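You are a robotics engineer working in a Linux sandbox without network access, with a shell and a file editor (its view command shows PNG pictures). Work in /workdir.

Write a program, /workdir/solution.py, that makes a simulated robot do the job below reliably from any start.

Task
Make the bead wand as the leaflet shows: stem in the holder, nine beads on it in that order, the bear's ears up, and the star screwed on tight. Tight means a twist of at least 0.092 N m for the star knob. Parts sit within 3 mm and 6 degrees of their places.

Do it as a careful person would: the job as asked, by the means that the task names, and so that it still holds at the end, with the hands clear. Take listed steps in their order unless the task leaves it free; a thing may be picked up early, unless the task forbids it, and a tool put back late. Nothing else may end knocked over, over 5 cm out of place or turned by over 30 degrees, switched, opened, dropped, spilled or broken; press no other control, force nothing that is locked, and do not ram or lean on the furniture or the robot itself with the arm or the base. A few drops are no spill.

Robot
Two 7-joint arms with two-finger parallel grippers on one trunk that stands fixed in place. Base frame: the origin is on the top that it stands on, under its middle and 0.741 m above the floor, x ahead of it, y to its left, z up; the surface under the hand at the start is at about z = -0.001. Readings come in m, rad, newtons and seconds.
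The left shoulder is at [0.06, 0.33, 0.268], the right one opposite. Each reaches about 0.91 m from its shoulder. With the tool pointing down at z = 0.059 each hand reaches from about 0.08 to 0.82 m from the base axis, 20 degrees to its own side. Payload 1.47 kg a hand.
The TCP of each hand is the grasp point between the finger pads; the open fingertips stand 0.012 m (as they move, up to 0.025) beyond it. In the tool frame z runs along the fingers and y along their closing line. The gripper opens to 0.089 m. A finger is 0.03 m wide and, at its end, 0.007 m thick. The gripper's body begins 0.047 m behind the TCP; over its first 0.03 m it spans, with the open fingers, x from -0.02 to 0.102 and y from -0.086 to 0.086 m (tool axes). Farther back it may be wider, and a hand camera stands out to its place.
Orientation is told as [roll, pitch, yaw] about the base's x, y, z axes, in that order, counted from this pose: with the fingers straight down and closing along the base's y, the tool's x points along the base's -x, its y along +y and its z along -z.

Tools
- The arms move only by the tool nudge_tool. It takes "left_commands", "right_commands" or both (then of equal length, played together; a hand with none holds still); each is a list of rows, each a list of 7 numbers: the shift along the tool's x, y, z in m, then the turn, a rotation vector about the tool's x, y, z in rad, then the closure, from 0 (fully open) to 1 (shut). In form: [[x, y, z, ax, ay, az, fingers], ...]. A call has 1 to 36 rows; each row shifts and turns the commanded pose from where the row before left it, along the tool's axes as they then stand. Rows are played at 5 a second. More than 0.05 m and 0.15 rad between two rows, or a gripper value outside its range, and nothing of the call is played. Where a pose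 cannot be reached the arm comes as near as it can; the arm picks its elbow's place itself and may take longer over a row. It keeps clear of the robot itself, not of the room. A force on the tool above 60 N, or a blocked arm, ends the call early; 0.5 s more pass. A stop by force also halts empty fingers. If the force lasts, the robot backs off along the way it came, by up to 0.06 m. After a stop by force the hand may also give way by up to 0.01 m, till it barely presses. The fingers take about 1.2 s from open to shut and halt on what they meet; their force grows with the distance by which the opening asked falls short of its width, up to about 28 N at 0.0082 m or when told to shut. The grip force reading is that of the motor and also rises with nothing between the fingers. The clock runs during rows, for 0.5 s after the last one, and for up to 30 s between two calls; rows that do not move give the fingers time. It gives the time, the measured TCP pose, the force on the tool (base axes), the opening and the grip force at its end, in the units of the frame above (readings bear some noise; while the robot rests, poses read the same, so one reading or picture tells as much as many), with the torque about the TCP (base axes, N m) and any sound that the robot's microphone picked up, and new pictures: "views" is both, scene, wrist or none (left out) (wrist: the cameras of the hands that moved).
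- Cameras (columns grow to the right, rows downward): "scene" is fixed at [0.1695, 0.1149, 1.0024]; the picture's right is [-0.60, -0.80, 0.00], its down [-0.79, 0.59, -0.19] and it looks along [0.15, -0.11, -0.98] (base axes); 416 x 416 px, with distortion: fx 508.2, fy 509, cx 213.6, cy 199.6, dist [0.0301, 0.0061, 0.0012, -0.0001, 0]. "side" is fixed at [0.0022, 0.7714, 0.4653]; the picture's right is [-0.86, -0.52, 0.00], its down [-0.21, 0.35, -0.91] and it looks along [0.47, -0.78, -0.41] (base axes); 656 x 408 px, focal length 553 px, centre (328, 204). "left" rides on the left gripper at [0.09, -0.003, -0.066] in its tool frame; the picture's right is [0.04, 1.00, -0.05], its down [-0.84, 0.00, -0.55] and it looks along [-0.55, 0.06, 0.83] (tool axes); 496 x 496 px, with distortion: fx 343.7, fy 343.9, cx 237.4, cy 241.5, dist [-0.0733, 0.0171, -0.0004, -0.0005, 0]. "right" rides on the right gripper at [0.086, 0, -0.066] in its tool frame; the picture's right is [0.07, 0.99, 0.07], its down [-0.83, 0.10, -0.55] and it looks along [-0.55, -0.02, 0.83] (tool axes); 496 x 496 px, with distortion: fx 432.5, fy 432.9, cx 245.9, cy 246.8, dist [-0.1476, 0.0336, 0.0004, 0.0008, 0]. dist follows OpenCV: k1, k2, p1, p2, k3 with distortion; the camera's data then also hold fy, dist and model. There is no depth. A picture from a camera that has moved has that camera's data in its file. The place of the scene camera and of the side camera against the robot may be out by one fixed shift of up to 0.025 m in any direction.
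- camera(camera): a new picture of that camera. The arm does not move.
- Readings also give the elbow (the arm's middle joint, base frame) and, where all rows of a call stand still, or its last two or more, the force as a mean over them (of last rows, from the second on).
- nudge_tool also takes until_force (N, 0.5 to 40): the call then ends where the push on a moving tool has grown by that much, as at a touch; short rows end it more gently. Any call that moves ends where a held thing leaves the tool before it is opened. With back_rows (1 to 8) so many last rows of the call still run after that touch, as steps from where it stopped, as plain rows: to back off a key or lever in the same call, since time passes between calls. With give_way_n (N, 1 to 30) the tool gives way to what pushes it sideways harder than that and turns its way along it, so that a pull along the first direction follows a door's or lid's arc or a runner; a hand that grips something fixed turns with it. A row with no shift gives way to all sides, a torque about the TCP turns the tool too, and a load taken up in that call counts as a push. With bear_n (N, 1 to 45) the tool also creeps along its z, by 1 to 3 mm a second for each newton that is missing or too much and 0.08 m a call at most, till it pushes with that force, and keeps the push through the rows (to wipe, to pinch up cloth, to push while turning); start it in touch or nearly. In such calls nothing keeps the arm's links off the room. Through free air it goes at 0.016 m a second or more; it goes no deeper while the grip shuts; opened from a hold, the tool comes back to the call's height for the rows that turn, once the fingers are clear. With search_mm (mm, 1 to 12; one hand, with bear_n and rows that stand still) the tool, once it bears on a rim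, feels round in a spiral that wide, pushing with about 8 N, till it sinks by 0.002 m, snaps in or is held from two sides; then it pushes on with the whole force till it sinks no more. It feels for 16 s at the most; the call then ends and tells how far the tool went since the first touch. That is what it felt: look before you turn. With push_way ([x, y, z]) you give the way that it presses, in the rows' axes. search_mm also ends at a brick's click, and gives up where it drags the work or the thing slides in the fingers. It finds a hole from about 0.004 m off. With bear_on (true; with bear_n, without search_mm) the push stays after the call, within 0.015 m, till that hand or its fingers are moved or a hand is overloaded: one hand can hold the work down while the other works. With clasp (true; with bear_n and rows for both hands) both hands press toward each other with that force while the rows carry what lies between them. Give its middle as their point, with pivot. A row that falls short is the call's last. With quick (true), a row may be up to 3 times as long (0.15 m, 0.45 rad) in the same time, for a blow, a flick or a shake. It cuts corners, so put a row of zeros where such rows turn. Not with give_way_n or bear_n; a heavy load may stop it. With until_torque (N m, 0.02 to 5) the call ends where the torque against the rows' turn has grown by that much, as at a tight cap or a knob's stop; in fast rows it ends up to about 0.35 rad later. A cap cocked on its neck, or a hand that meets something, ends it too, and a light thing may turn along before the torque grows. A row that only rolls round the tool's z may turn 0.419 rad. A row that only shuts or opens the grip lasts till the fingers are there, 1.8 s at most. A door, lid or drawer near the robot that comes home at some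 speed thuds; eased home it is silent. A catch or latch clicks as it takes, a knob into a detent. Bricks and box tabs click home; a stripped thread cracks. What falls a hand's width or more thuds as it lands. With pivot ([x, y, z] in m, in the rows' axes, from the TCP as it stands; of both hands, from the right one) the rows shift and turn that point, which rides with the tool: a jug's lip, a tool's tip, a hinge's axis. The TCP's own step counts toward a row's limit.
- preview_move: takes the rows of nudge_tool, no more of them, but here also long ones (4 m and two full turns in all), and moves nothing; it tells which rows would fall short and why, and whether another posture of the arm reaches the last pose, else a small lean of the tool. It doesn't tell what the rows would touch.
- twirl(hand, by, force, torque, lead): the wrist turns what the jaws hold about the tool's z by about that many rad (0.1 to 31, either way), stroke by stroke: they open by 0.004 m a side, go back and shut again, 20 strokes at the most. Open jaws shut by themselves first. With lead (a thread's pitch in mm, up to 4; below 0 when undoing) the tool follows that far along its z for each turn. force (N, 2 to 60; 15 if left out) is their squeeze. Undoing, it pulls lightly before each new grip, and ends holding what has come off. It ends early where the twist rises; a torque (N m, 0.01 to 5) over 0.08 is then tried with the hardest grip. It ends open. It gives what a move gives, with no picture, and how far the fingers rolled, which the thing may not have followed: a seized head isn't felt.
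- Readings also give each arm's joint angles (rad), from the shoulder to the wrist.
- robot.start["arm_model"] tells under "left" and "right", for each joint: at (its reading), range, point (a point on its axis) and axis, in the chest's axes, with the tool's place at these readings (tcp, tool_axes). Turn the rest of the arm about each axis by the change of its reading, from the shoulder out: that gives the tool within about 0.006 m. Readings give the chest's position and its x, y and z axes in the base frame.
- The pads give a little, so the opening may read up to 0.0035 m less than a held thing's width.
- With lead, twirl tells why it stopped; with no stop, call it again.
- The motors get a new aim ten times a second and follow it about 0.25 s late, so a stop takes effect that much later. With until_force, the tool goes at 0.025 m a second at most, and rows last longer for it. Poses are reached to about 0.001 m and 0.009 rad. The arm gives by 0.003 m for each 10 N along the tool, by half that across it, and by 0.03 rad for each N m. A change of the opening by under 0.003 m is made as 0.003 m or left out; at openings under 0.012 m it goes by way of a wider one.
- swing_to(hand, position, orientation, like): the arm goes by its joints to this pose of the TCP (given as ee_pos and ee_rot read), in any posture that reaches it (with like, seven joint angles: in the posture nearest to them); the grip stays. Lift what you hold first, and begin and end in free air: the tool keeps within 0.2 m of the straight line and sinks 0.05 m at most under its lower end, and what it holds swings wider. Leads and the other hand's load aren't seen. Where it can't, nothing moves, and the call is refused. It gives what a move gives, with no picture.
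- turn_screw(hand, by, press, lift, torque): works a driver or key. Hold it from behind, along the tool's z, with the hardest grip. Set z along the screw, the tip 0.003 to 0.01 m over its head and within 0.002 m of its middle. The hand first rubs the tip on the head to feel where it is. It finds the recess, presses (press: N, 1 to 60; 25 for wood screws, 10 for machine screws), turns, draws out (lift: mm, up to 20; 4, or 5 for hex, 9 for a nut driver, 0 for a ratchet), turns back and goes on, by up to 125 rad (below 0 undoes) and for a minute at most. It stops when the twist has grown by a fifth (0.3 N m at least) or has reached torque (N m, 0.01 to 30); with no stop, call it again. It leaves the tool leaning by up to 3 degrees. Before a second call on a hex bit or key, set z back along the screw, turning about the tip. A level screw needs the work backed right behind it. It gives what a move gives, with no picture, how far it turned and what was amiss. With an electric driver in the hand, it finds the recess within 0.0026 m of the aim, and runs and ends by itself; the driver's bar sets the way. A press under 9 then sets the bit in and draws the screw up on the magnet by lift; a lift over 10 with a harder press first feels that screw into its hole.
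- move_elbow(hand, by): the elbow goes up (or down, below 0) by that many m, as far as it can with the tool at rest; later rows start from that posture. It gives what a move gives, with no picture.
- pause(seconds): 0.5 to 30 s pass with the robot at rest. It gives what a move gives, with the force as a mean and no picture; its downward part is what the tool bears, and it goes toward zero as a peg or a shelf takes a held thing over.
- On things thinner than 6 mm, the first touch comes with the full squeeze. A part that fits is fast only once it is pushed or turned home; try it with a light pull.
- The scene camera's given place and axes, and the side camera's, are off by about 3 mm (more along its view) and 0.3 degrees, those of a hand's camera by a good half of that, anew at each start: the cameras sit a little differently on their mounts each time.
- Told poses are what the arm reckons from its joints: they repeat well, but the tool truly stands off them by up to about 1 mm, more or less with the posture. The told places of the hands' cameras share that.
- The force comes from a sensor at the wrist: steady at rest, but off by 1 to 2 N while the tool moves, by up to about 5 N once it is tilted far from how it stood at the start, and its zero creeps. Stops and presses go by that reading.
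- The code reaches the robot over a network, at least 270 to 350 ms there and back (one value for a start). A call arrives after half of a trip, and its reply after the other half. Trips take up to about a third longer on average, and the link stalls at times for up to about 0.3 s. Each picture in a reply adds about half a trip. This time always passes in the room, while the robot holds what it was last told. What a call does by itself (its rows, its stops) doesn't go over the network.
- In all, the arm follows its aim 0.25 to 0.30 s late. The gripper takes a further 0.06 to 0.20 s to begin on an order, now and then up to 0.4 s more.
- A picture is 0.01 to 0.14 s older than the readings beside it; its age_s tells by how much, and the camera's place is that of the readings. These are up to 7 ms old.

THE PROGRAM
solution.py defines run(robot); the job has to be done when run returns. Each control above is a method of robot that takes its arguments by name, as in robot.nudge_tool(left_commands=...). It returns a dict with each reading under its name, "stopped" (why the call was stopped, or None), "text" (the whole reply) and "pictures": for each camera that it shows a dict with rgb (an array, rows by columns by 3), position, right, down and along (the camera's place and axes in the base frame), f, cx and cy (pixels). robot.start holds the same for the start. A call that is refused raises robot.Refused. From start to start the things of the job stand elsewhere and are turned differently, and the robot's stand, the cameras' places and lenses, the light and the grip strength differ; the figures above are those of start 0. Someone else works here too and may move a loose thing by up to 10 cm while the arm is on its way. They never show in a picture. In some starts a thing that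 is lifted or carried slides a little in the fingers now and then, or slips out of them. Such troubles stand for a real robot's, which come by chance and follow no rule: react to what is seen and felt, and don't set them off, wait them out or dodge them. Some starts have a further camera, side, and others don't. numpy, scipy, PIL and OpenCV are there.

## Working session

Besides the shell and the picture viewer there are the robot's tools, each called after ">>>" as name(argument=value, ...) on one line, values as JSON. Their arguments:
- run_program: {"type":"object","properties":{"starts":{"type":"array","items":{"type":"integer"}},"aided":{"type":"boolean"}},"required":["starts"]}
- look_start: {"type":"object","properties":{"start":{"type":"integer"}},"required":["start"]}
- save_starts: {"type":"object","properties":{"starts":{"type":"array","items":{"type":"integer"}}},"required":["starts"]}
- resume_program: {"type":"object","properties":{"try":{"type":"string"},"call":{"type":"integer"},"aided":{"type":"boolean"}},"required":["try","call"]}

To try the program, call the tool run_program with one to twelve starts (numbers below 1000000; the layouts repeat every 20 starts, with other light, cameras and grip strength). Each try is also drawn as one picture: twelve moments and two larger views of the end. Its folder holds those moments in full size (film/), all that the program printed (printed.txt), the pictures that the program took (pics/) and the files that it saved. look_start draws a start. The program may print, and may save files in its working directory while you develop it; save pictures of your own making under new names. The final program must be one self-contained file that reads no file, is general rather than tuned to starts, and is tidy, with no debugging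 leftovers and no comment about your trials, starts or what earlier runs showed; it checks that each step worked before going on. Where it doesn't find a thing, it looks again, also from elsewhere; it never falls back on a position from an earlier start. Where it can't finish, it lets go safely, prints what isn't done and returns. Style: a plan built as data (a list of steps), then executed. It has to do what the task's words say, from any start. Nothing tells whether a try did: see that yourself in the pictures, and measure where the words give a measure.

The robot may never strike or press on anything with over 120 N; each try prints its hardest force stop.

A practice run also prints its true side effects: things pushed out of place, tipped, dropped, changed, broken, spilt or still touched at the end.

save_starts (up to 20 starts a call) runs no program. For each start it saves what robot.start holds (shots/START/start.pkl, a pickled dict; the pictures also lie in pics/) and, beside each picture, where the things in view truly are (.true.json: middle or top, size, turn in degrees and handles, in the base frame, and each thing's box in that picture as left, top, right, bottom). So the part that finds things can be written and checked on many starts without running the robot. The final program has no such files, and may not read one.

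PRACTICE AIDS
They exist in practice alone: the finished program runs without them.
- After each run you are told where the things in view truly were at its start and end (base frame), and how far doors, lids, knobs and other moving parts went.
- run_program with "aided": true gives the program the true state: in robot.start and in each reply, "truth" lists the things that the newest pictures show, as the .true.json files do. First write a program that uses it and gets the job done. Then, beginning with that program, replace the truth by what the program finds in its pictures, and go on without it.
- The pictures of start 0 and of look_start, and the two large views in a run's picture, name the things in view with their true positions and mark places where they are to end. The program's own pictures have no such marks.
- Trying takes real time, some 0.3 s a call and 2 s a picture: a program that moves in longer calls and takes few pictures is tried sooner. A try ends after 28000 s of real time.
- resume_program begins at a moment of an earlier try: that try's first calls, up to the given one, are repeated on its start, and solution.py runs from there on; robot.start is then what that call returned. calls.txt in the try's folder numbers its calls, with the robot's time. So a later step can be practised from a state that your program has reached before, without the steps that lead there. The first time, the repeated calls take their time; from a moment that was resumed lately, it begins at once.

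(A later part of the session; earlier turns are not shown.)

View /workdir/out/s.png

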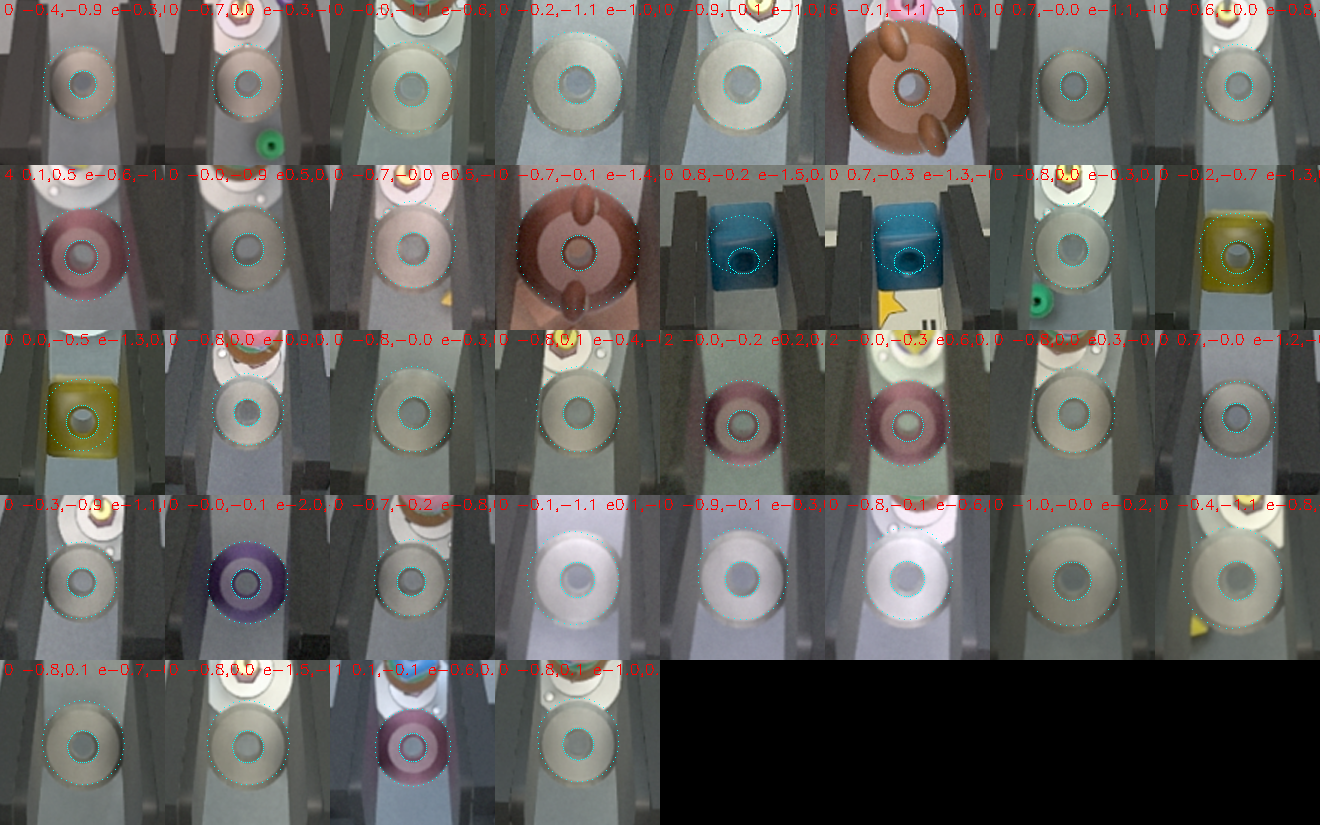

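```bash
cd /workdir && wc -l src/*.py dev/*.py && cat src/10_base.py src/20_arm.py src/30_motion.py
```

```text
   127 src/10_base.py
   135 src/20_arm.py
   346 src/30_motion.py
   197 src/40_picture.py
   430 src/50_parts.py
   311 src/60_bench.py
   440 src/70_job.py
    53 src/80_plan.py
    12 dev/cal.py
    35 dev/cal2.py
    35 dev/common.py
    16 dev/dg.py
    26 dev/err.py
    26 dev/ex1.py
    32 dev/ex2.py
    17 dev/ex3.py
    47 dev/ex4.py
    10 dev/ex5.py
    32 dev/ex6.py
    68 dev/ex7.py
    23 dev/ex8.py
    10 dev/ex9.py
    22 dev/hb.py
    31 dev/hooks.py
    10 dev/lg.py
    73 dev/lib0.py
    38 dev/main.py
    14 dev/mont.py
    15 dev/ov.py
    25 dev/sf.py
    16 dev/sh.py
    12 dev/sheet.py
    23 dev/t2.py
    17 dev/t3.py
    11 dev/t4.py
    22 dev/t5.py
    13 dev/t6.py
    29 dev/t7.py
     9 dev/tv.py
    37 dev/world.py
  2845 total
"""Builds the bead wand: stem into the holder, beads in the leaflet's order, star screwed tight.

Lengths are in metres, angles in radians, and places in the robot's base frame unless said otherwise.
"""
import contextlib
import copy
import itertools
from dataclasses import dataclass

import cv2
import numpy as np
from scipy import ndimage, optimize
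from scipy.spatial.transform import Rotation

# ------------------------------------------------------------------------------------------------
# Geometry
# ------------------------------------------------------------------------------------------------

EX, EY, UP = np.eye(3)
FINGERS_DOWN = np.diag([-1.0, 1.0, -1.0])
HANDS = ("left", "right")
OTHER = {"left": "right", "right": "left"}


class Trouble(Exception):
    """A step, or one attempt at it, did not work."""


def norm(v):
    return np.linalg.norm(v, axis=-1)


def unit(v):
    v = np.asarray(v, float)
    return v / np.maximum(norm(v), 1e-12)[..., None]


def level(v):
    return np.asarray(v, float) * (1, 1, 0)


def heading(angle):
    return np.stack([np.cos(angle), np.sin(angle), np.zeros_like(angle, float)], -1)


def bearing(v):
    return float(np.arctan2(v[1], v[0]))


def wrap(angle, period=2 * np.pi):
    return (angle + period / 2) % period - period / 2


def turn(vector):
    return Rotation.from_rotvec(vector).as_matrix()


def turn_vector(matrix):
    return Rotation.from_matrix(matrix).as_rotvec()


def turn_onto(first, second):
    """The shortest turn that takes one direction into another."""
    across = np.cross(first, second)
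    return turn(unit(across + 1e-10 * EX) * np.arctan2(norm(across), first @ second))


def slanted(angle, slant):
    """The direction that leans from the vertical by `slant`, toward a bearing."""
    return UP * np.cos(slant) + heading(angle) * np.sin(slant)


def bearings(count):
    return np.arange(count) * 2 * np.pi / count


def attitude(yaw, lean=0.0):
    """Tool axes with a level closing line; a lean above 0 brings the camera over the fingertips."""
    return turn(UP * yaw) @ turn(EY * lean) @ FINGERS_DOWN


def ring(centre, axis, radius, count=48):
    """Points on a circle about an axis."""
    first = unit(np.cross(axis, EX if abs(axis[0]) < 0.8 else EY))
    angles = bearings(count)[:, None]
    return centre + radius * (np.cos(angles) * first + np.sin(angles) * np.cross(axis, first))


def meet(origins, directions):
    """The point nearest to several lines of sight, and its largest distance from any of them."""
    origins, directions = np.asarray(origins), np.asarray(directions)
    across = np.eye(3) - directions[:, :, None] * directions[:, None, :]
    point = np.linalg.lstsq(across.sum(0), np.einsum("nij,nj->i", across, origins), rcond=None)[0]
    return point, norm(np.einsum("nij,nj->ni", across, point - origins)).max()


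@dataclass
class Pose:
    """A place p and axes R (as columns)."""
    p: np.ndarray
    R: np.ndarray

    def __matmul__(self, other):
        return Pose(self.out(other.p), self.R @ other.R)

    def inverse(self):
        return Pose(-self.R.T @ self.p, self.R.T)

    def out(self, points):
        return np.asarray(points) @ self.R.T + self.p

    def into(self, points):
        return (np.asarray(points) - self.p) @ self.R

    def shifted(self, by):
        return Pose(self.p + by, self.R)

    def turned(self, vector, about):
        spin = turn(vector)
        return Pose(about + spin @ (self.p - about), spin @ self.R)


def pose_with(local, at, axes):
    """The pose with these axes whose own point `local` lies at `at`."""
    return Pose(np.asarray(at) - axes @ np.asarray(local), axes)


# ------------------------------------------------------------------------------------------------
# The robot's body
# ------------------------------------------------------------------------------------------------

FULL_OPENING = 0.089
FINGER_HALF_WIDTH = 0.016
FINGER_CORNER = 0.0035
PALM = -0.047


def fingertip(opening):
    """How far the fingertips stand beyond the TCP; they swing on links as the jaws open."""
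    return -0.0297 + np.sqrt(0.055 ** 2 - (opening / 2 - 0.009) ** 2)


def chain(start, end, radius, count):
    """Balls (x, y, z, radius) in a row."""
    return np.column_stack([np.linspace(start, end, count), np.broadcast_to(radius, count)])


def hand_balls(opening):
    """The gripper with its camera, without the fingers' blades, as balls in tool axes."""
    half, tip = opening / 2, fingertip(opening)
    balls = [chain((0.045, 0, -0.116), (0.078, 0, -0.092), 0.010, 3),
             chain((0.094, 0, -0.080), (0.094, 0, -0.080), 0.023, 1),
             chain((-0.043, 0, -0.092), (-0.043, 0, -0.110), 0.024, 2),
             chain((0, 0, -0.165), (0, 0.045, -0.165), (0.042, 0.013), 2),
             chain((0, -0.016, -0.130), (0, 0.016, -0.130), 0.039, 2),
             chain((0, -0.022, -0.100), (0, 0.022, -0.100), 0.035, 3),
             chain((0, -0.028, -0.069), (0, 0.028, -0.069), 0.029, 3)]
    for side in (-1, 1):
        knuckle = (0, side * (0.046 + 0.7 * half), -0.046 - 0.5 * half)
        balls.append(chain(knuckle, (0, side * (half + 0.011), tip - 0.046), 0.015, 3))
    return np.vstack(balls)


def finger_balls(opening):
    """The fingers' blades as small balls in tool axes."""
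    half, tip = opening / 2, fingertip(opening)
    edge = FINGER_HALF_WIDTH - FINGER_CORNER
    balls = []
    for side in (-1, 1):
        y = side * (half + FINGER_CORNER)
        balls.append(chain((-edge, y, tip - FINGER_CORNER), (edge, y, tip - FINGER_CORNER), FINGER_CORNER, 5))
        for back in (0.012, 0.022, 0.033):
            balls.append(chain((-edge, y, tip - back), (edge, y, tip - back), 0.004, 2))
            balls.append(chain((-0.003, side * (half + 0.006), tip - back),
                               (0.003, side * (half + 0.006), tip - back), 0.006, 2))
    return np.vstack(balls)


class Arm:
    """Kinematics and rough shape of one arm; every method takes many postures at once."""

    def __init__(self, model, chest):
        self.home = np.array(model["at"])
        self.limits = np.array(model["range"])
        self.points = chest.out(model["point"])
        self.axes = unit(model["axis"]) @ chest.R.T
        self.tool = chest @ Pose(np.array(model["tcp"]), turn(turn_vector(np.array(model["tool_axes"]).T)))
        self.cross = np.array([np.cross(np.eye(3), axis) for axis in self.axes])
        self.shoulder = self.points[0]
        shoulder, _, top, elbow, wrist, _, flange = self.points
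        side2, side4, side6 = self.axes[[1, 3, 5]] * np.sign(self.axes[0, 2])  # the arms mirror each other
        upper = unit(top - shoulder)
        fore = self.axes[4] * np.sign(self.axes[4] @ (wrist - elbow))
        back = -self.tool.R[:, 2]
        self.links = [
            chain(shoulder, shoulder + 0.06 * side2, 0.062, 2),
            np.vstack([chain(shoulder + 0.09 * side2, shoulder + 0.09 * side2 + 0.15 * upper, 0.052, 4),
                       chain(shoulder + 0.05 * side2 + 0.16 * upper, shoulder + 0.17 * upper, 0.054, 2)]),
            np.vstack([chain(shoulder + 0.23 * upper, elbow, 0.056, 3),
                       chain(elbow + 0.015 * side4, elbow - 0.05 * side4, 0.052, 2)]),
            np.vstack([chain(elbow - 0.09 * side4, wrist - 0.21 * fore - 0.085 * side4, 0.048, 4),
                       chain(wrist - 0.205 * fore - 0.04 * side4, wrist - 0.20 * fore, 0.05, 2)]),
            np.vstack([chain(wrist - 0.15 * fore, wrist - 0.05 * fore - 0.035 * side6, 0.045, 3),
                       chain(wrist - 0.05 * side6, wrist, 0.044, 2)]),
            np.vstack([chain(wrist + 0.05 * side6, flange + 0.14 * back + 0.005 * side6, 0.045, 3),
                       chain(flange + 0.09 * back, flange + 0.045 * back, 0.043, 2)])]

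    def frames(self, q):
        """Turn and shift of each link from where it is at home."""
        change = np.atleast_2d(q) - self.home
        spin, shift = np.broadcast_to(np.eye(3), (len(change), 3, 3)), np.zeros((len(change), 3))
        result = []
        for angle, cross, point in zip(change.T, self.cross, self.points):
            own = (np.eye(3) + np.sin(angle)[:, None, None] * cross
                   + (1 - np.cos(angle))[:, None, None] * (cross @ cross))
            anchor = spin @ point + shift
            spin = spin @ own
            shift = anchor - spin @ point
            result.append((spin, shift))
        return result

    def tool_at(self, frames):
        spin, shift = frames[-1]
        return spin @ self.tool.p + shift, spin @ self.tool.R

    def pose(self, q):
        place, axes = self.tool_at(self.frames(q))
        return Pose(place[0], axes[0])

    def solve(self, places, axes, seeds, rounds=40):
        """Postures near the seeds that put the tool at these poses, and which of them do."""
        q = np.array(seeds, float)
        places, axes = np.broadcast_to(places, (len(q), 3)), np.broadcast_to(axes, (len(q), 3, 3))
        busy = np.arange(len(q))
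        for _ in range(rounds):
            frames = self.frames(q[busy])
            place, has = self.tool_at(frames)
            miss = np.hstack([places[busy] - place, 0.3 * turn_vector(axes[busy] @ has.transpose(0, 2, 1))])
            columns = []
            for (spin, shift), axis, point in zip(frames, self.axes, self.points):
                columns.append(np.hstack([np.cross(spin @ axis, place - spin @ point - shift), 0.3 * spin @ axis]))
            off = norm(miss) > 1e-4
            busy, miss, jacobian = busy[off], miss[off], np.stack(columns, 1)[off]
            if not len(busy):
                break
            normal = jacobian.transpose(0, 2, 1) @ jacobian + 2e-4 * np.eye(6)
            step = (jacobian @ np.linalg.solve(normal, miss[..., None]))[..., 0]
            step *= np.minimum(1, 0.5 / np.abs(step).max(1, keepdims=True))
            q[busy] = np.clip(q[busy] + step, self.limits[:, 0] + 0.08, self.limits[:, 1] - 0.08)
        return q, ~np.isin(np.arange(len(q)), busy)

    def shape(self, q, *in_tool):
        """Balls of the six links, then those given in tool axes: one array (posture, ball, 4) for each."""
        frames = self.frames(q)
        place, axes = self.tool_at(frames)
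        placed = []
        for balls, (spin, shift) in zip([*self.links, *in_tool], frames[:6] + [(axes, place)] * len(in_tool)):
            centres = balls[:, :3] @ spin.transpose(0, 2, 1) + shift[:, None]
            placed.append(np.dstack([centres, np.broadcast_to(balls[:, 3], centres.shape[:2])]))
        return placed


# ------------------------------------------------------------------------------------------------
# Obstacles and motion
# ------------------------------------------------------------------------------------------------

JOINT_WEIGHTS = np.array([1.0, 1.2, 0.9, 1.0, 0.5, 0.6, 0.3])


@dataclass
class Solid:
    """A convex body bounded by planes."""
    normals: np.ndarray
    points: np.ndarray

    def distance(self, points):
        normals = unit(self.normals)
        return (points @ normals.T - (normals * self.points).sum(1)).max(-1)


@dataclass
class Capsule:
    start: np.ndarray
    end: np.ndarray
    radius: float

    def distance(self, points):
        along, offset = np.subtract(self.end, self.start), points - np.asarray(self.start)
        share = np.clip(offset @ along / max(along @ along, 1e-12), 0, 1)
        return norm(offset - share[..., None] * along) - self.radius


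@dataclass
class Post:
    """An upright cylinder, given by the middle of its top."""
    top: np.ndarray
    radius: float

    def distance(self, points):
        out, above = norm(level(points - self.top)) - self.radius, points[..., 2] - self.top[2]
        return np.hypot(np.maximum(out, 0), np.maximum(above, 0)) + np.minimum(np.maximum(out, above), 0)


def box(frame, low, high):
    return Solid(np.vstack([-frame.R.T, frame.R.T]), frame.out([low] * 3 + [high] * 3))


def gaps(first, second):
    """The least distance between two sets of balls, for each posture."""
    a, b = first[..., :3], second[..., :3]
    square = (a * a).sum(-1)[..., None] + (b * b).sum(-1)[:, None] - 2 * a @ b.transpose(0, 2, 1)
    return (np.sqrt(np.maximum(square, 0)) - first[:, :, None, 3] - second[:, None, :, 3]).min((1, 2))


class Room:
    """What the arms have to keep clear of: the table, large things, and small things by name."""

    def __init__(self, shoulders):
        self.table = 0.0
        self.large = {}
        self.small = {}
        self.trunk = [Capsule((0, 0, 0.12), (-0.16, 0, 0.74), 0.025), Post(UP * 0.06, 0.056), Post(UP * 0.1, 0.04),
                      box(Pose(np.zeros(3), np.eye(3)), (-0.13, -0.028, 0.087), (0.075, 0.028, 0.11)),
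                      Capsule((-0.16, 0, 0.78), (-0.08, 0, 0.92), 0.09)]
        self.columns = [Capsule(level(at), at, 0.05) for at in shoulders]
        self.columns += [Post(level(at) + UP * 0.025, 0.066) for at in shoulders]

    @staticmethod
    def gap(balls, things):
        result = np.full(len(balls), 1.0)
        for thing in things:
            result = np.minimum(result, (thing.distance(balls[..., :3]) - balls[..., 3]).min(1))
        return result

    def height(self, balls):
        return (balls[..., 2] - balls[..., 3]).min(1) - self.table

    def things(self, but=()):
        return [*self.large.values(), *self.trunk, *self.columns,
                *(thing for name, thing in self.small.items() if name not in but)]

    def hand_slack(self, hand, fingers, working_on):
        """Room to spare round a hand. At work on some things, its fingers may come close to all others."""
        if working_on is None:
            balls = np.hstack([hand, fingers])
            return np.minimum(self.gap(balls, self.things()), self.height(balls)) - 0.014
        others = self.things(working_on)
        return np.min([self.gap(hand, others) - 0.006, self.height(hand) - 0.006, 15 * self.gap(hand, self.things()),
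                       4 * (self.gap(fingers, others) - 0.001)], 0)


@dataclass
class Way:
    """One way for a hand to do something: its poses in turn, of which the first lies in free air."""
    hand: str
    poses: list
    opening: float
    cost: float = 0.0
    note: object = None
    posture: np.ndarray = None

    def resembles(self, other):
        apart = self.poses[-1].inverse() @ other.poses[-1]
        return self.hand == other.hand and norm(apart.p) < 0.02 and norm(turn_vector(apart.R)) < 0.45


class Body:
    """The robot: its readings, and moves that keep clear of the room. One arm rests while the other works."""

    def __init__(self, robot):
        self.robot = robot
        self.reading = dict(robot.start)
        chest = Pose(np.array(self.reading["chest position"]), np.array(self.reading["chest axes"]).T)
        self.arms = {hand: Arm(self.reading["arm_model"][hand], chest) for hand in HANDS}
        self.room = Room([arm.shoulder for arm in self.arms.values()])
        self.aim = {hand: self.pose(hand) for hand in HANDS}
        self.closure = {hand: 0.0 for hand in HANDS}
        self.load = {hand: np.zeros((0, 4)) for hand in HANDS}
        self.rest = {hand: self.posture(hand) for hand in HANDS}
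        self.failed = []
        self.chance = np.random.default_rng(0)

    def pose(self, hand):
        axes = Rotation.from_euler("xyz", self.reading[hand + "_ee_rot"]).as_matrix() @ FINGERS_DOWN
        return Pose(np.array(self.reading[hand + "_ee_pos"]), axes)

    def posture(self, hand):
        return np.array(self.reading[hand + "_joint angles"])

    def opening(self, hand):
        return float(np.clip(self.reading[hand + "_opening"], 0, FULL_OPENING))

    def shape(self, hand, postures, opening):
        return self.arms[hand].shape(postures, hand_balls(opening), self.tips(hand, opening))

    def arm_slack(self, hand, postures, opening, other_posture):
        """Room to spare round the arm's links, and between the hand and the robot's own parts."""
        *links, palm, fingers = self.shape(hand, postures, opening)
        idle = np.hstack(self.shape(OTHER[hand], other_posture, self.opening(OTHER[hand])))
        moving, outer, gripper = np.hstack(links[1:]), np.hstack(links[3:]), np.hstack([palm, fingers[:, ::3]])
        room = self.room
        return np.min([room.gap(moving, room.large.values()) - 0.025,
                       room.gap(moving, room.trunk) - 0.02,
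                       room.gap(outer, [*room.small.values(), *room.columns]) - 0.012,
                       room.height(moving) - 0.02,
                       gaps(np.hstack([moving, gripper]), idle) - 0.03,
                       gaps(np.hstack([*links[4:], gripper]), np.hstack(links[:2])) - 0.012,
                       gaps(gripper, np.hstack(links[2:5])) - 0.012], 0)

    def tips(self, hand, opening):
        return np.vstack([self.load[hand], finger_balls(opening)])

    def slack(self, hand, postures):
        """Room to spare for the whole arm on its way through free air."""
        opening = self.opening(hand)
        *_, palm, fingers = self.shape(hand, postures, opening)
        return np.minimum(self.arm_slack(hand, postures, opening, self.posture(OTHER[hand])),
                          self.room.hand_slack(palm, fingers, None))

    def seeds(self, hand, places, axes):
        """A likely posture for each pose, from which to look for the true one."""
        arm, count = self.arms[hand], len(places)
        wrist = places - 0.25 * axes[:, :, 2] - arm.shoulder
        toward = np.arctan2(wrist[:, 1], wrist[:, 0]) * arm.axes[0, 2]
        swivel = self.chance.normal(0, 0.6, count)
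        q = np.column_stack([toward - swivel, np.zeros(count), swivel, np.full(count, 2.1),
                             self.chance.normal(0, 0.9, count), np.full(count, 1.0), np.zeros(count)])
        has = arm.tool_at(arm.frames(q))[1]
        roll = turn_vector(has.transpose(0, 2, 1) @ axes)[:, 2] * np.sign(arm.axes[6] @ arm.tool.R[:, 2])
        q[:, 6] = wrap(roll + self.chance.normal(0, 0.5, count))
        return q

    def weigh(self, ways, working_on=None, tries=12):
        """Those ways that an arm can go, each with its best posture, the best first."""
        ways, good = sorted(ways, key=lambda way: way.cost), []
        for first in range(0, len(ways), 64):
            if len(good) >= 4 and ways[first].cost > good[0].cost:
                break
            for way in ways[first:first + 64]:
                way.cost += self.hand_cost(way, working_on) + 4 * sum(map(way.resembles, self.failed))
            for hand in HANDS:
                own = [way for way in ways[first:first + 64] if way.hand == hand and np.isfinite(way.cost)]
                good += self.with_postures(hand, own, tries) if own else []
            good.sort(key=lambda way: way.cost)
        return good

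    def hand_cost(self, way, working_on):
        def placed(balls, poses):
            return np.array([np.column_stack([pose.out(balls[:, :3]), balls[:, 3]]) for pose in poses])

        palm = placed(hand_balls(way.opening), way.poses)
        spare = self.room.hand_slack(palm[:1], placed(self.tips(way.hand, way.opening), way.poses[:1]), None)[0]
        if spare < 0:
            return np.inf
        spare = self.room.hand_slack(palm, placed(finger_balls(way.opening), way.poses), working_on).min()
        return np.inf if spare < 0 else 3 * max(0.0, 1 - spare / 0.015)

    def with_postures(self, hand, ways, tries):
        arm, now = self.arms[hand], self.posture(hand)
        owner = np.repeat(np.arange(len(ways)), tries)
        places = np.array([[pose.p for pose in way.poses] for way in ways])
        axes = np.array([[pose.R for pose in way.poses] for way in ways])
        q = self.seeds(hand, places[owner, 0], axes[owner, 0])
        q[::tries] = now
        first, strain = None, np.zeros(len(q))
        for step in range(places.shape[1]):
            before = q
            q, kept = arm.solve(places[owner, step], axes[owner, step], q)
            first = q if step == 0 else first
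            if step:
                kept &= np.abs(q - before)[:, :6].max(1) < 1.0
            if not kept.any():
                return []
            spare = np.full(len(q), -1.0)
            spare[kept] = self.arm_slack(hand, q[kept], ways[0].opening, self.rest[OTHER[hand]])
            to_limit = np.minimum(q - arm.limits[:, 0], arm.limits[:, 1] - q).min(1)
            strain = np.maximum(strain, 2 * np.maximum(0, 1 - spare / 0.025) + 2 * np.maximum(0, 1 - to_limit / 0.35)
                                + np.maximum(0, 1 - np.abs(q[:, 5]) / 0.3) + 3 * np.maximum(0, 0.9 - q[:, 3])
                                + np.maximum(0, np.abs(q[:, 2]) - 1.0) + np.maximum(0, -0.9 - q[:, 1]))
            q, first, strain, owner = (values[spare >= 0] for values in (q, first, strain, owner))
            if not len(q):
                return []
        cost = strain + 0.25 * norm((first - now) * JOINT_WEIGHTS)
        result = []
        for index in np.unique(owner):
            best = np.argmin(np.where(owner == index, cost, np.inf))
            ways[index].cost += cost[best]
            ways[index].posture = first[best]
            result.append(ways[index])
        return result

    def route(self, hand, goal):
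        """Postures that lead to the goal with nothing in the way, or None."""
        arm, start = self.arms[hand], self.posture(hand)
        least = min(0.0, *self.slack(hand, [start, goal])) - 0.002

        def free(a, b):
            return self.slack(hand, np.linspace(a, b, int(norm((b - a) * JOINT_WEIGHTS) / 0.025) + 2)).min() >= least

        if free(start, goal):
            return [goal]
        for spread in (0.25, 0.5, 0.9):
            nodes = start + (goal - start) * np.clip(self.chance.uniform(-0.3, 1.3, (300, 1)), 0, 1)
            nodes = np.clip(nodes + self.chance.normal(0, spread, nodes.shape) * self.chance.uniform(0.3, 1, (300, 1)),
                            arm.limits[:, 0] + 0.15, arm.limits[:, 1] - 0.15)
            nodes = np.vstack([start, nodes[self.slack(hand, nodes) > 0.01][:90], goal])
            length = norm((nodes[:, None] - nodes) * JOINT_WEIGHTS) + 0.3
            came, gone = {0: None}, {0: 0.0}
            for _ in range(250):
                reached = list(gone)
                score = np.array([gone[i] for i in reached])[:, None] + length[reached] + 1.3 * length[:, -1]
                score[:, reached] = np.inf
                row, to = np.unravel_index(np.argmin(score), score.shape)
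                at = reached[row]
                if not free(nodes[at], nodes[to]):
                    length[at, to] += 3.0
                    continue
                came[to], gone[to] = at, gone[at] + length[at, to]
                if to == len(nodes) - 1:
                    path = []
                    while to:
                        path, to = [nodes[to], *path], came[to]
                    return path
        return None

    def swing(self, hand, goal, splits=3):
        """Goes straight to a posture, in shorter legs where the tool would stray too far for one."""
        arm, start = self.arms[hand], self.posture(hand)
        track = arm.tool_at(arm.frames(np.linspace(start, goal, 15)))[0]
        strays = (norm(track - np.linspace(track[0], track[-1], 15)).max() > 0.15
                  or track[:, 2].min() < min(track[0, 2], track[-1, 2]) - 0.035)
        if not (strays and splits):
            pose = arm.pose(goal)
            angles = Rotation.from_matrix(pose.R @ FINGERS_DOWN).as_euler("xyz")
            try:
                self.reading.update(self.robot.swing_to(hand=hand, position=pose.p.tolist(),
                                                        orientation=angles.tolist(), like=goal.tolist()))
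                self.aim[hand] = self.pose(hand) if self.reading["stopped"] else pose
                return self.went_through()
            except self.robot.Refused:
                if not splits:
                    return False
        return self.swing(hand, (start + goal) / 2, splits - 1) and self.swing(hand, goal, splits - 1)

    def went_through(self):
        if self.reading["stopped"]:
            raise Trouble(self.reading["stopped"])
        return True

    def travel(self, hand, goal):
        path = self.route(hand, goal)
        return bool(path) and all(self.swing(hand, posture) for posture in path)

    def choose_rests(self):
        for hand, arm in self.arms.items():
            places = [arm.shoulder + (ahead, 0, up) for ahead in (0.2, 0.26) for up in (0.08, 0.14)]
            ways = [Way(hand, [Pose(place, attitude(0))], FULL_OPENING, 10 * place[0]) for place in places]
            self.rest[hand] = next((way.posture for way in self.weigh(ways, tries=24)), self.rest[hand])

    def park(self, hand):
        if np.abs(self.posture(hand) - self.rest[hand]).max() > 0.1 and not self.travel(hand, self.rest[hand]):
            raise Trouble(f"no free way for the {hand} arm to its resting place")

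    def begin(self, ways, what, working_on=None, suits=None):
        """Picks the best of the ways that suit, and brings its hand to that way's first pose."""
        for way in itertools.islice(filter(suits, self.weigh(ways, working_on)), 6):
            self.park(OTHER[way.hand])
            if not len(self.load[way.hand]) and abs(way.opening - self.opening(way.hand)) > 0.002:
                self.grip(way.hand, way.opening)
            if self.travel(way.hand, way.posture):
                return way
        raise Trouble(f"no free way to {what}")

    def play(self, hand, rows, **options):
        rows = [[*map(float, row), self.closure[hand]] for row in rows]
        self.reading.update(self.robot.nudge_tool(**{hand + "_commands": rows}, **options))
        for row in rows:
            self.aim[hand] = self.aim[hand] @ Pose(np.array(row[:3]), turn(row[3:6]))
        if self.reading["stopped"] or "bear_n" in options:
            self.aim[hand] = self.pose(hand)
        return self.reading["stopped"]

    def glide(self, hand, goal, step=0.02, spin=0.1, **options):
        """Moves the tool along a straight line; tells why it stopped early, if it did."""
        start = self.aim[hand]
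        change = start.inverse() @ goal
        angle = turn_vector(change.R)
        count = int(max(norm(change.p) / step, norm(angle) / spin)) + 1
        rows = [[*(turn(-angle * i / count) @ change.p / count), *(angle / count)] for i in range(count)]
        for first in range(0, count, 36):
            if self.play(hand, rows[first:first + 36], **options):
                break
        return self.reading["stopped"]

    def move(self, hand, goal, step=0.02):
        for bound in (0.003, 0.005):
            self.glide(hand, goal, step)
            self.went_through()
            if norm(self.pose(hand).p - goal.p) < bound:
                return
            self.aim[hand] = self.pose(hand)
        raise Trouble("the arm fell short of its aim")

    def grip(self, hand, opening):
        self.closure[hand] = float(np.clip(1 - opening / FULL_OPENING, 0, 1))
        self.play(hand, [np.zeros(6)])
```

```bash
cd /workdir && cat src/70_job.py
```

```text
# ------------------------------------------------------------------------------------------------
# The work
# ------------------------------------------------------------------------------------------------

BEAD_LEAN = 0.8          # the camera looks down the bead's hole, and the rod has most room
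LEANS = (1.1, 1.0, 0.9, 0.8, 0.65, 0.5, 0.35, 0.2, 0.0, -0.2, -0.44, -0.58)
DETOUR = 20.0            # cost of a grasp after which the thing has to be put down again
STAR_ARMS = np.array([0, 0, 0.31 * STAR_RADIUS])
STAR_GRIP = 0.009        # how far below the standing star's middle the fingers end
STAR_WIDTH = 1.9 * STAR_RADIUS
TIGHT_TWIST = 0.092      # N m
AIMED_TWIST = 0.14
SOCKET_PLAY = 0.24       # how far the hand winds up and the stem turns in its socket under that twist
WAND = ("holder", "stack", "rod", "star")


def pinch(centre, axes, floor, width):
    """The pose with these axes in which the pads hold a point, with the fingers' lowest corner at `floor`."""
    rise, depth = axes[2, 0] + 1e-9, centre[2] - floor
    x = -np.sign(rise) * max(0.0, FINGER_HALF_WIDTH - (depth + 0.0015) / (2 * abs(rise)))
    corner_x, corner_z = -np.sign(rise) * (FINGER_HALF_WIDTH - FINGER_CORNER), fingertip(width) - FINGER_CORNER
    z = corner_z - (FINGER_CORNER - depth - rise * (corner_x - x)) / axes[2, 2]
    return pose_with((x, 0, z), centre, axes)


def upright_lean(axis):
    """The lean of the tool at which a direction, given in the tool's axes, points up."""
    return np.arctan2(axis[0], -axis[2])


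@dataclass
class Held:
    """A thing in a hand: its frame in the tool's axes, its width there, and the way it was taken by."""
    hand: str
    thing: Thing
    hold: Pose
    width: float
    way: Way


class Job:
    """The steps of the job. Each leaves the hands in free air, whether it works or not."""

    def __init__(self, robot):
        self.body = Body(robot)
        self.bench = Bench(self.body)
        self.room = self.body.room
        self.order = []
        self.held = None
        self.table_felt = False

    def read_leaflet(self):
        self.order = self.bench.read_leaflet()

    def clear_hands(self):
        for hand in HANDS:
            self.body.park(hand)

    # Handling of any part

    def feel(self, hand, goal, force=3.0, step=0.0015):
        """Moves gently toward a pose, and tells how far above it the hand ended."""
        self.body.glide(hand, goal, step, until_force=force)
        return self.body.pose(hand).p[2] - goal.p[2]

    def close_on(self, way, thing, width, balls):
        """Shuts the fingers on a thing of about this width, whose bulk is given by balls in its own axes."""
        body, hand = self.body, way.hand
        body.grip(hand, 0)
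        if abs(body.opening(hand) - width) > 0.004:
            body.grip(hand, way.opening)
            raise Trouble(f"the fingers didn't close on the {thing.kind} part")
        hold = body.pose(hand).inverse() @ thing.frame
        self.held = Held(hand, thing, Pose(hold.p * (1, 0, 1), hold.R), body.opening(hand), way)
        body.load[hand] = np.column_stack([hold.out(balls[:, :3]), balls[:, 3]])

    def check_grip(self):
        if self.body.opening(self.held.hand) < self.held.width - 0.004:
            raise Trouble(f"the {self.held.thing.kind} part has slipped out of the fingers")

    def release(self):
        held, self.held = self.held, None
        self.body.load[held.hand] = np.zeros((0, 4))
        self.body.grip(held.hand, held.way.opening)

    def set_down(self, way):
        """Lowers the held thing from the way's first pose till it rests, and lets go of it."""
        free, down = way.poses[0], way.poses[-1]
        try:
            self.body.move(way.hand, down.shifted(UP * 0.025))
            self.feel(way.hand, down.shifted(-UP * 0.003), 2.0, 0.0012)
            self.release()
            self.body.move(way.hand, down.shifted(UP * 0.025))
        finally:
            self.body.glide(way.hand, free)

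    def let_go(self):
        """Puts what is still in the fingers back where it came from, or else on whatever is below."""
        held, body = self.held, self.body
        if held is None:
            return
        if body.opening(held.hand) < 0.003:
            self.bench.last_seen = body.pose(held.hand).p
            return self.release()
        try:
            self.set_down(body.begin([Way(held.hand, held.way.poses, held.width)], "put it back", REST))
        except Trouble:
            if self.held:
                here = body.aim[held.hand]
                self.feel(held.hand, here.shifted(UP * (self.room.table - here.p[2])), 2.0, 0.002)
                self.release()
                body.glide(held.hand, here)
        self.bench.last_seen = held.thing.place

    def grasps(self, thing):
        """The ways to take a bead or the star as it lies; each notes the width gripped and what it leaves to do."""
        shape, scale, floor = thing.shape, self.bench.scale, self.room.table + 0.0012
        centre, width, leans = thing.place, 2 * shape.half_width * scale, LEANS
        if abs(thing.axis[2]) < 0.95:
            yaws = bearing(thing.axis) + bearings(2)
            if shape is STAR:
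                centre, width = thing.frame.out(STAR_ARMS * scale), STAR_WIDTH * scale
        else:
            yaws = bearing(thing.frame.R[:, 0]) + bearings({CUBE: 4, STAR: 2}.get(shape, 24))
            if shape is STAR:
                floor, leans = centre[2] - STAR_GRIP * scale, [0.0]
        ways = []
        for yaw, lean in itertools.product(yaws, leans):
            grasp = pinch(centre, attitude(yaw, lean), floor, width)
            later = upright_lean(thing.axis @ grasp.R)
            if shape is STAR:
                effort = DETOUR * (not -0.75 < later < 1.15)
            else:
                later = wrap(later - BEAD_LEAN, 2 * np.pi if shape is BEAR else np.pi)
                effort = 8 * abs(later) + DETOUR * (not -0.65 < later < 0.4)
            for hand, (rank, ahead) in itertools.product(HANDS, enumerate((0.02 * (lean > 0.4), 0.06 * np.sin(lean)))):
                poses = [grasp.shifted(UP * 0.045 + heading(yaw) * ahead), grasp.shifted(UP * 0.025), grasp]
                ways.append(Way(hand, poses, width + 0.012, effort + 2 * rank, (width, effort)))
        return ways

    def take(self, kind):
        body, bench = self.body, self.bench
        thing = bench.find(kind)
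        way = body.begin(self.grasps(thing), f"the {kind} part", [thing])
        seen = bench.confirm(bench.shoot(way.hand), thing)
        grasp = seen.frame @ thing.frame.inverse() @ way.poses[-1]
        try:
            body.move(way.hand, grasp.shifted(UP * 0.025))
            if not self.table_felt:
                seen = self.feel_table(way.hand, grasp, seen)
            elif self.feel(way.hand, grasp, 3.0, 0.002) > 0.003:
                raise Trouble(f"the fingers met something beside the {kind} part")
            self.close_on(way, seen, way.note, np.array([[0, 0, 0, seen.shape.reach * bench.scale]]))
            del self.room.small[thing]
        finally:
            body.glide(way.hand, grasp.shifted(UP * 0.025))
            body.glide(way.hand, way.poses[0])
        self.check_grip()
        return self.held

    def feel_table(self, hand, grasp, thing):
        """Lets the fingertips touch the table beside a thing, and corrects the height of both."""
        higher = self.feel(hand, grasp.shifted(-UP * 0.006), 2.5, 0.0012) - 0.006 + 0.0012
        if higher > 0.004:
            raise Trouble(f"the fingers met something beside the {thing.kind} part")
        self.table_felt = True
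        self.room.table += higher
        return Thing(thing.kind, thing.frame.shifted(UP * higher), thing.hue)

    def free_places(self, near):
        grid = itertools.product(np.arange(-0.24, 0.2, 0.02), np.arange(-0.4, 0.41, 0.02), [0])
        places = self.bench.frame.out(list(grid))
        places[:, 2] = self.room.table
        room = self.room
        small = np.min([thing.distance(places) for thing in room.things()], 0)
        tall = np.min([thing.distance(places) for thing in [*room.things(room.small), room.small["rod"]]], 0)
        merit = np.minimum(small, 0.08) + np.minimum(tall, 0.16) - 0.1 * norm(places - near)
        merit[(small < 0.04) | (places[:, 0] < 0.15)] = -np.inf
        for _ in range(5):
            if np.isfinite(merit.max()):
                best = places[merit.argmax()]
                yield best
                merit[norm(places - best) < 0.07] = -np.inf

    def turn_over(self, held):
        """Puts the held thing down at a free place, upright or as near to that as the hand can turn it."""
        shape, scale = held.thing.shape, self.bench.scale
        lean = upright_lean(held.hold.R[:, 2])
        if shape is not STAR:
            lean = 0.85 if shape is BEAR and held.thing.axis[2] < 0.95 else upright_lean(held.way.poses[0].R[2])
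        elif held.way.cost > DETOUR:
            lean = upright_lean(held.way.poses[0].R[2])
        ways = []
        for (rank, place), yaw in itertools.product(enumerate(self.free_places(held.thing.place)), bearings(12)):
            axes = attitude(yaw, lean) @ held.hold.R
            frame = Pose(place - UP * scale * (np.vstack(shape.parts) @ axes[2]).min(), axes)
            down = frame @ held.hold.inverse()
            ways.append(Way(held.hand, [down.shifted(UP * 0.05), down], held.width, 0.5 * rank,
                            Thing(held.thing.kind, frame, held.thing.hue)))

        def helps(way):
            better = [grasp for grasp in self.grasps(way.note) if grasp.cost < max(DETOUR, held.way.cost - 8)]
            return len(self.body.weigh(better, [])) > 1

        way = self.body.begin(ways, "a free place", [], helps)
        self.set_down(way)
        self.bench.add(way.note)

    # The stem

    def take_stem(self):
        body, bench, scale = self.body, self.bench, self.bench.scale
        thing = bench.find_stem()
        at = thing.frame.out(UP * 0.043 * scale)
        at[2] = max(at[2] - 0.005, self.room.table + FINGER_CORNER + 0.001)
        corner = (FINGER_HALF_WIDTH - FINGER_CORNER, 0, fingertip(0.014) - FINGER_CORNER)
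        ways = []
        for hand, lean in itertools.product(HANDS, (-0.44, -0.36, -0.28)):
            grasp = pose_with(corner, at, attitude(bearing(-thing.axis), lean))
            ways.append(Way(hand, [grasp.shifted(UP * 0.05), grasp], 0.03, 10 * (lean + 0.44)))
        way = body.begin(ways, "the stem", REST)
        seen, found = fit_stem([bench.shoot(way.hand)], thing.frame, thing.hue, scale)
        if found < 0.55 or norm(seen.p - thing.place) > 0.008:
            raise Trouble("the stem is no longer where it was")
        seen = seen.shifted(thing.axis * (thing.axis @ (thing.place - seen.p)))
        grasp = seen @ thing.frame.inverse() @ way.poses[-1]
        try:
            body.move(way.hand, grasp.shifted(UP * 0.025))
            if self.feel(way.hand, grasp, 3.0, 0.002) > 0.004:
                raise Trouble("the fingers met something beside the stem")
            self.close_on(way, Thing("stem", seen, thing.hue), 1.9 * HANDLE_RADIUS * scale,
                          chain(0 * UP, UP * STEM_LENGTH * scale, 0.006, 20))
            bench.stem = None
        finally:
            body.glide(way.hand, grasp.shifted(UP * 0.07))
        return self.held

    def measure_held_stem(self):
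        held, scale = self.held, self.bench.scale
        self.check_grip()
        along = unit(held.hold.R[:, 2] * (1, 0, 1))
        by_flats = self.body.opening(held.hand) < 1.83 * HANDLE_RADIUS * scale
        held.hold = Pose(held.hold.p, np.column_stack([EY, np.cross(along, EY), along]) @ turn(UP * by_flats * np.pi / 6))
        hold, found = fit_held_stem(self.bench.shoot(held.hand), held.hold, held.thing.hue, scale)
        if found < 0.5:
            raise Trouble("the stem sits badly in the fingers")
        held.hold = hold

    def seat_stem(self):
        body, bench = self.body, self.bench
        held = self.take_stem()
        self.measure_held_stem()
        ways = []
        for angle in bearings(6):
            mouth = bench.socket @ Pose(np.zeros(3), turn(UP * angle))
            pose = mouth @ held.hold.inverse()
            poses = [pose.shifted(UP * 0.03), pose.shifted(-UP * 0.014), pose.shifted(-0.06 * pose.R[:, 2])]
            ways.append(Way(held.hand, poses, held.width, note=mouth))
        way = body.begin(ways, "the holder", WAND)
        try:
            self.insert_stem(way.note)
        except Trouble:
            body.glide(held.hand, way.poses[0])
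            raise
        self.release()
        try:
            body.move(held.hand, body.aim[held.hand].shifted(UP * 0.012))
            body.grip(held.hand, 0)
            self.feel(held.hand, body.aim[held.hand].shifted(-UP * 0.014), 8.0, 0.001)
        finally:
            body.grip(held.hand, 0.04)
            body.glide(held.hand, way.poses[-1])

    def insert_stem(self, mouth):
        body, held = self.body, self.held
        for _ in range(3):
            self.measure_held_stem()
            pose = mouth @ held.hold.inverse()
            deep = pose.shifted(-UP * 0.014)
            body.move(held.hand, pose.shifted(UP * 0.01))
            if self.feel(held.hand, deep, 4.0) > 0.003 and self.feel(held.hand, deep, 7.0) > 0.003:
                self.check_grip()
                body.play(held.hand, [np.zeros(6)] * 2, bear_n=6, search_mm=4, push_way=(-pose.R[2]).tolist())
            off = body.pose(held.hand).p - deep.p
            if off[2] < 0.003 and norm(level(off)) < 0.007:
                return
            body.move(held.hand, body.aim[held.hand].shifted(UP * (0.04 - off[2])))
        raise Trouble("the stem doesn't go into the holder")

    # The beads

    def measure_held(self, picture):
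        held = self.held
        self.check_grip()
        hold, found = fit_held_bead(picture, held.thing, held.hold, self.bench.scale)
        if found > 0.5:
            held.hold = hold

    def on_tip(self, tip, yaw):
        """The tool's pose when the held thing stands upright on the rod's tip."""
        frame = Pose(tip + UP * self.held.thing.shape.foot * self.bench.scale, turn(UP * yaw))
        return frame @ self.held.hold.inverse()

    def bring_to_rod(self, depth, later_poses):
        """Puts the held thing's hole over the rod, at least this deep, and gives the pose where it entered."""
        body, bench, held = self.body, self.bench, self.held
        self.measure_held(bench.shoot(held.hand))
        ways = []
        for yaw in bearings(16):
            pose = self.on_tip(bench.tip, yaw)
            back = -unit(level(pose.R[:, 0]))
            poses = [pose.shifted(0.07 * back + 0.025 * UP), pose.shifted(0.03 * back + 0.015 * UP)]
            ways.append(Way(held.hand, poses + later_poses(pose), held.width, note=yaw))
        way = body.begin(ways, "the rod", WAND)
        for offset in [np.zeros(3)] * 2 + list(0.002 * heading(bearings(4))):
            pictures = []
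            for pose in way.poses[:2]:
                body.move(held.hand, pose)
                pictures.append(bench.shoot(held.hand))
            self.measure_held(pictures[-1])
            entry = self.on_tip(bench.measure_tip(pictures) + offset, way.note)
            body.move(held.hand, entry.shifted(UP * 0.01))
            if self.feel(held.hand, entry.shifted(-UP * (depth + 0.006)), 2.5) < 0.006:
                return entry
            body.move(held.hand, entry.shifted(UP * 0.02))
        raise Trouble(f"the {held.thing.kind} part doesn't go on the rod")

    def travel_on_rod(self):
        """How far the hand can lower the bead: to just above the stack, or till the tip nears the gripper."""
        held = self.held
        depths = np.arange(0, self.bench.tip[2] - self.bench.stack_top[2] - 0.003, 0.001)
        tip = held.hold.out(UP * (depths[:, None] - held.thing.shape.foot * self.bench.scale))
        balls = hand_balls(held.width)
        free = (norm(tip[:, None] - balls[:, :3]) - balls[:, 3]).min(1) > 0.006
        return depths[np.cumprod(free).astype(bool)].max(initial=0.0)

    def thread_bead(self, number):
        held = self.take(self.order[number])
        if held.way.cost > DETOUR:
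            self.turn_over(held)
            held = self.take(self.order[number])
        if held.thing.shape is not BEAR and abs(wrap(upright_lean(held.hold.R[:, 2]) - BEAD_LEAN)) > np.pi / 2:
            held.hold = held.hold @ Pose(np.zeros(3), turn(EX * np.pi))
        entry = self.bring_to_rod(0.007, lambda pose: [pose.shifted(-UP * self.travel_on_rod())])
        try:
            self.feel(held.hand, entry.shifted(-UP * self.travel_on_rod()), 4.0, 0.004)
            self.release()
        finally:
            self.body.glide(held.hand, entry.shifted(UP * 0.02))

    def bead_sits(self, number):
        return self.bench.bead_sits(self.order[number])

    # The star

    def stroke(self, pose):
        """The poses of a half turn of the star."""
        return [pose.turned(-UP * angle, self.bench.tip) for angle in np.linspace(0, np.pi, 5)]

    def roll(self, hand, angle, rows, **options):
        """Turns the tool about its own axis, clockwise from above; tells why it stopped early, if it did."""
        return self.body.play(hand, [np.r_[0, 0, 0, UP * angle / rows]] * rows, **options)

    def twist(self, hand):
        return self.body.reading[hand + "_wrist_torque"][2]

    def start_star(self):
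        """The star is stood on its hub first, so that the fingers can take it from above by its faces."""
        for _ in range(4):
            held = self.take("star")
            if held.thing.upright:
                break
            self.turn_over(held)
        else:
            raise Trouble("the star doesn't stand up")
        self.bring_to_rod(0.002, self.stroke)
        self.roll(held.hand, np.pi, 20, bear_n=3, until_torque=0.06)
        self.release()
        self.body.glide(held.hand, self.body.aim[held.hand].shifted(UP * 0.05))

    @contextlib.contextmanager
    def hand_at_star(self):
        """Brings open fingers round the star on the rod, and takes them away again afterwards."""
        body, star, ways = self.body, self.bench.star_on_rod(), []
        for hand, yaw in itertools.product(HANDS, bearing(star.frame.R[:, 0]) + bearings(2)):
            grasp = pinch(star.place, attitude(yaw), star.place[2] - STAR_GRIP * self.bench.scale, STAR_THICKNESS)
            ways.append(Way(hand, [grasp.shifted(UP * 0.055), *self.stroke(grasp)],
                            STAR_WIDTH * self.bench.scale + 0.014))
        way = body.begin(ways, "the star", WAND)
        try:
            body.move(way.hand, way.poses[1])
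            yield way
        finally:
            body.grip(way.hand, way.opening)
            body.glide(way.hand, body.aim[way.hand].shifted(UP * 0.06))

    def grip_star(self, hand):
        self.body.grip(hand, 0)
        if abs(self.body.opening(hand) - STAR_THICKNESS * self.bench.scale) > 0.002:
            raise Trouble("the fingers didn't close on the star's faces")

    def run_star_down(self, way):
        """Turns the star, half a turn at a time, till it begins to bind."""
        body, hand = self.body, way.hand
        for _ in range(22):
            self.grip_star(hand)
            if self.roll(hand, np.pi, 16, bear_n=2, until_torque=0.05):
                return
            body.grip(hand, way.opening)
            self.roll(hand, -np.pi, 8)
            body.aim[hand] = body.pose(hand)
            body.move(hand, way.poses[1])
        raise Trouble("the star turns without binding")

    def pull_star_tight(self, hand):
        """Turns the star on in small steps till the twist is enough, and before the stem jumps in its socket."""
        idle = []
        for _ in range(4):
            self.roll(hand, 0, 1)
            idle.append(self.twist(hand))
        self.grip_star(hand)
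        twists, most = [0.0, 0.0], 0.0
        for _ in range(55):
            self.roll(hand, 0.05, 1)
            twists.append(self.twist(hand) - np.mean(idle))
            most = max(most, np.mean(twists[-3:]))
            if most >= AIMED_TWIST or (most > TIGHT_TWIST and twists[-1] < 0.7 * most):
                break
        self.roll(hand, -SOCKET_PLAY, 5)
        if most < 1.2 * TIGHT_TWIST:
            raise Trouble(f"the star took a twist of only {most:.3f} N m")
        print(f"The star is tightened with {most:.3f} N m.")

    def tighten_star(self):
        with self.hand_at_star() as way:
            self.run_star_down(way)
        with self.hand_at_star() as way:
            self.pull_star_tight(way.hand)
```

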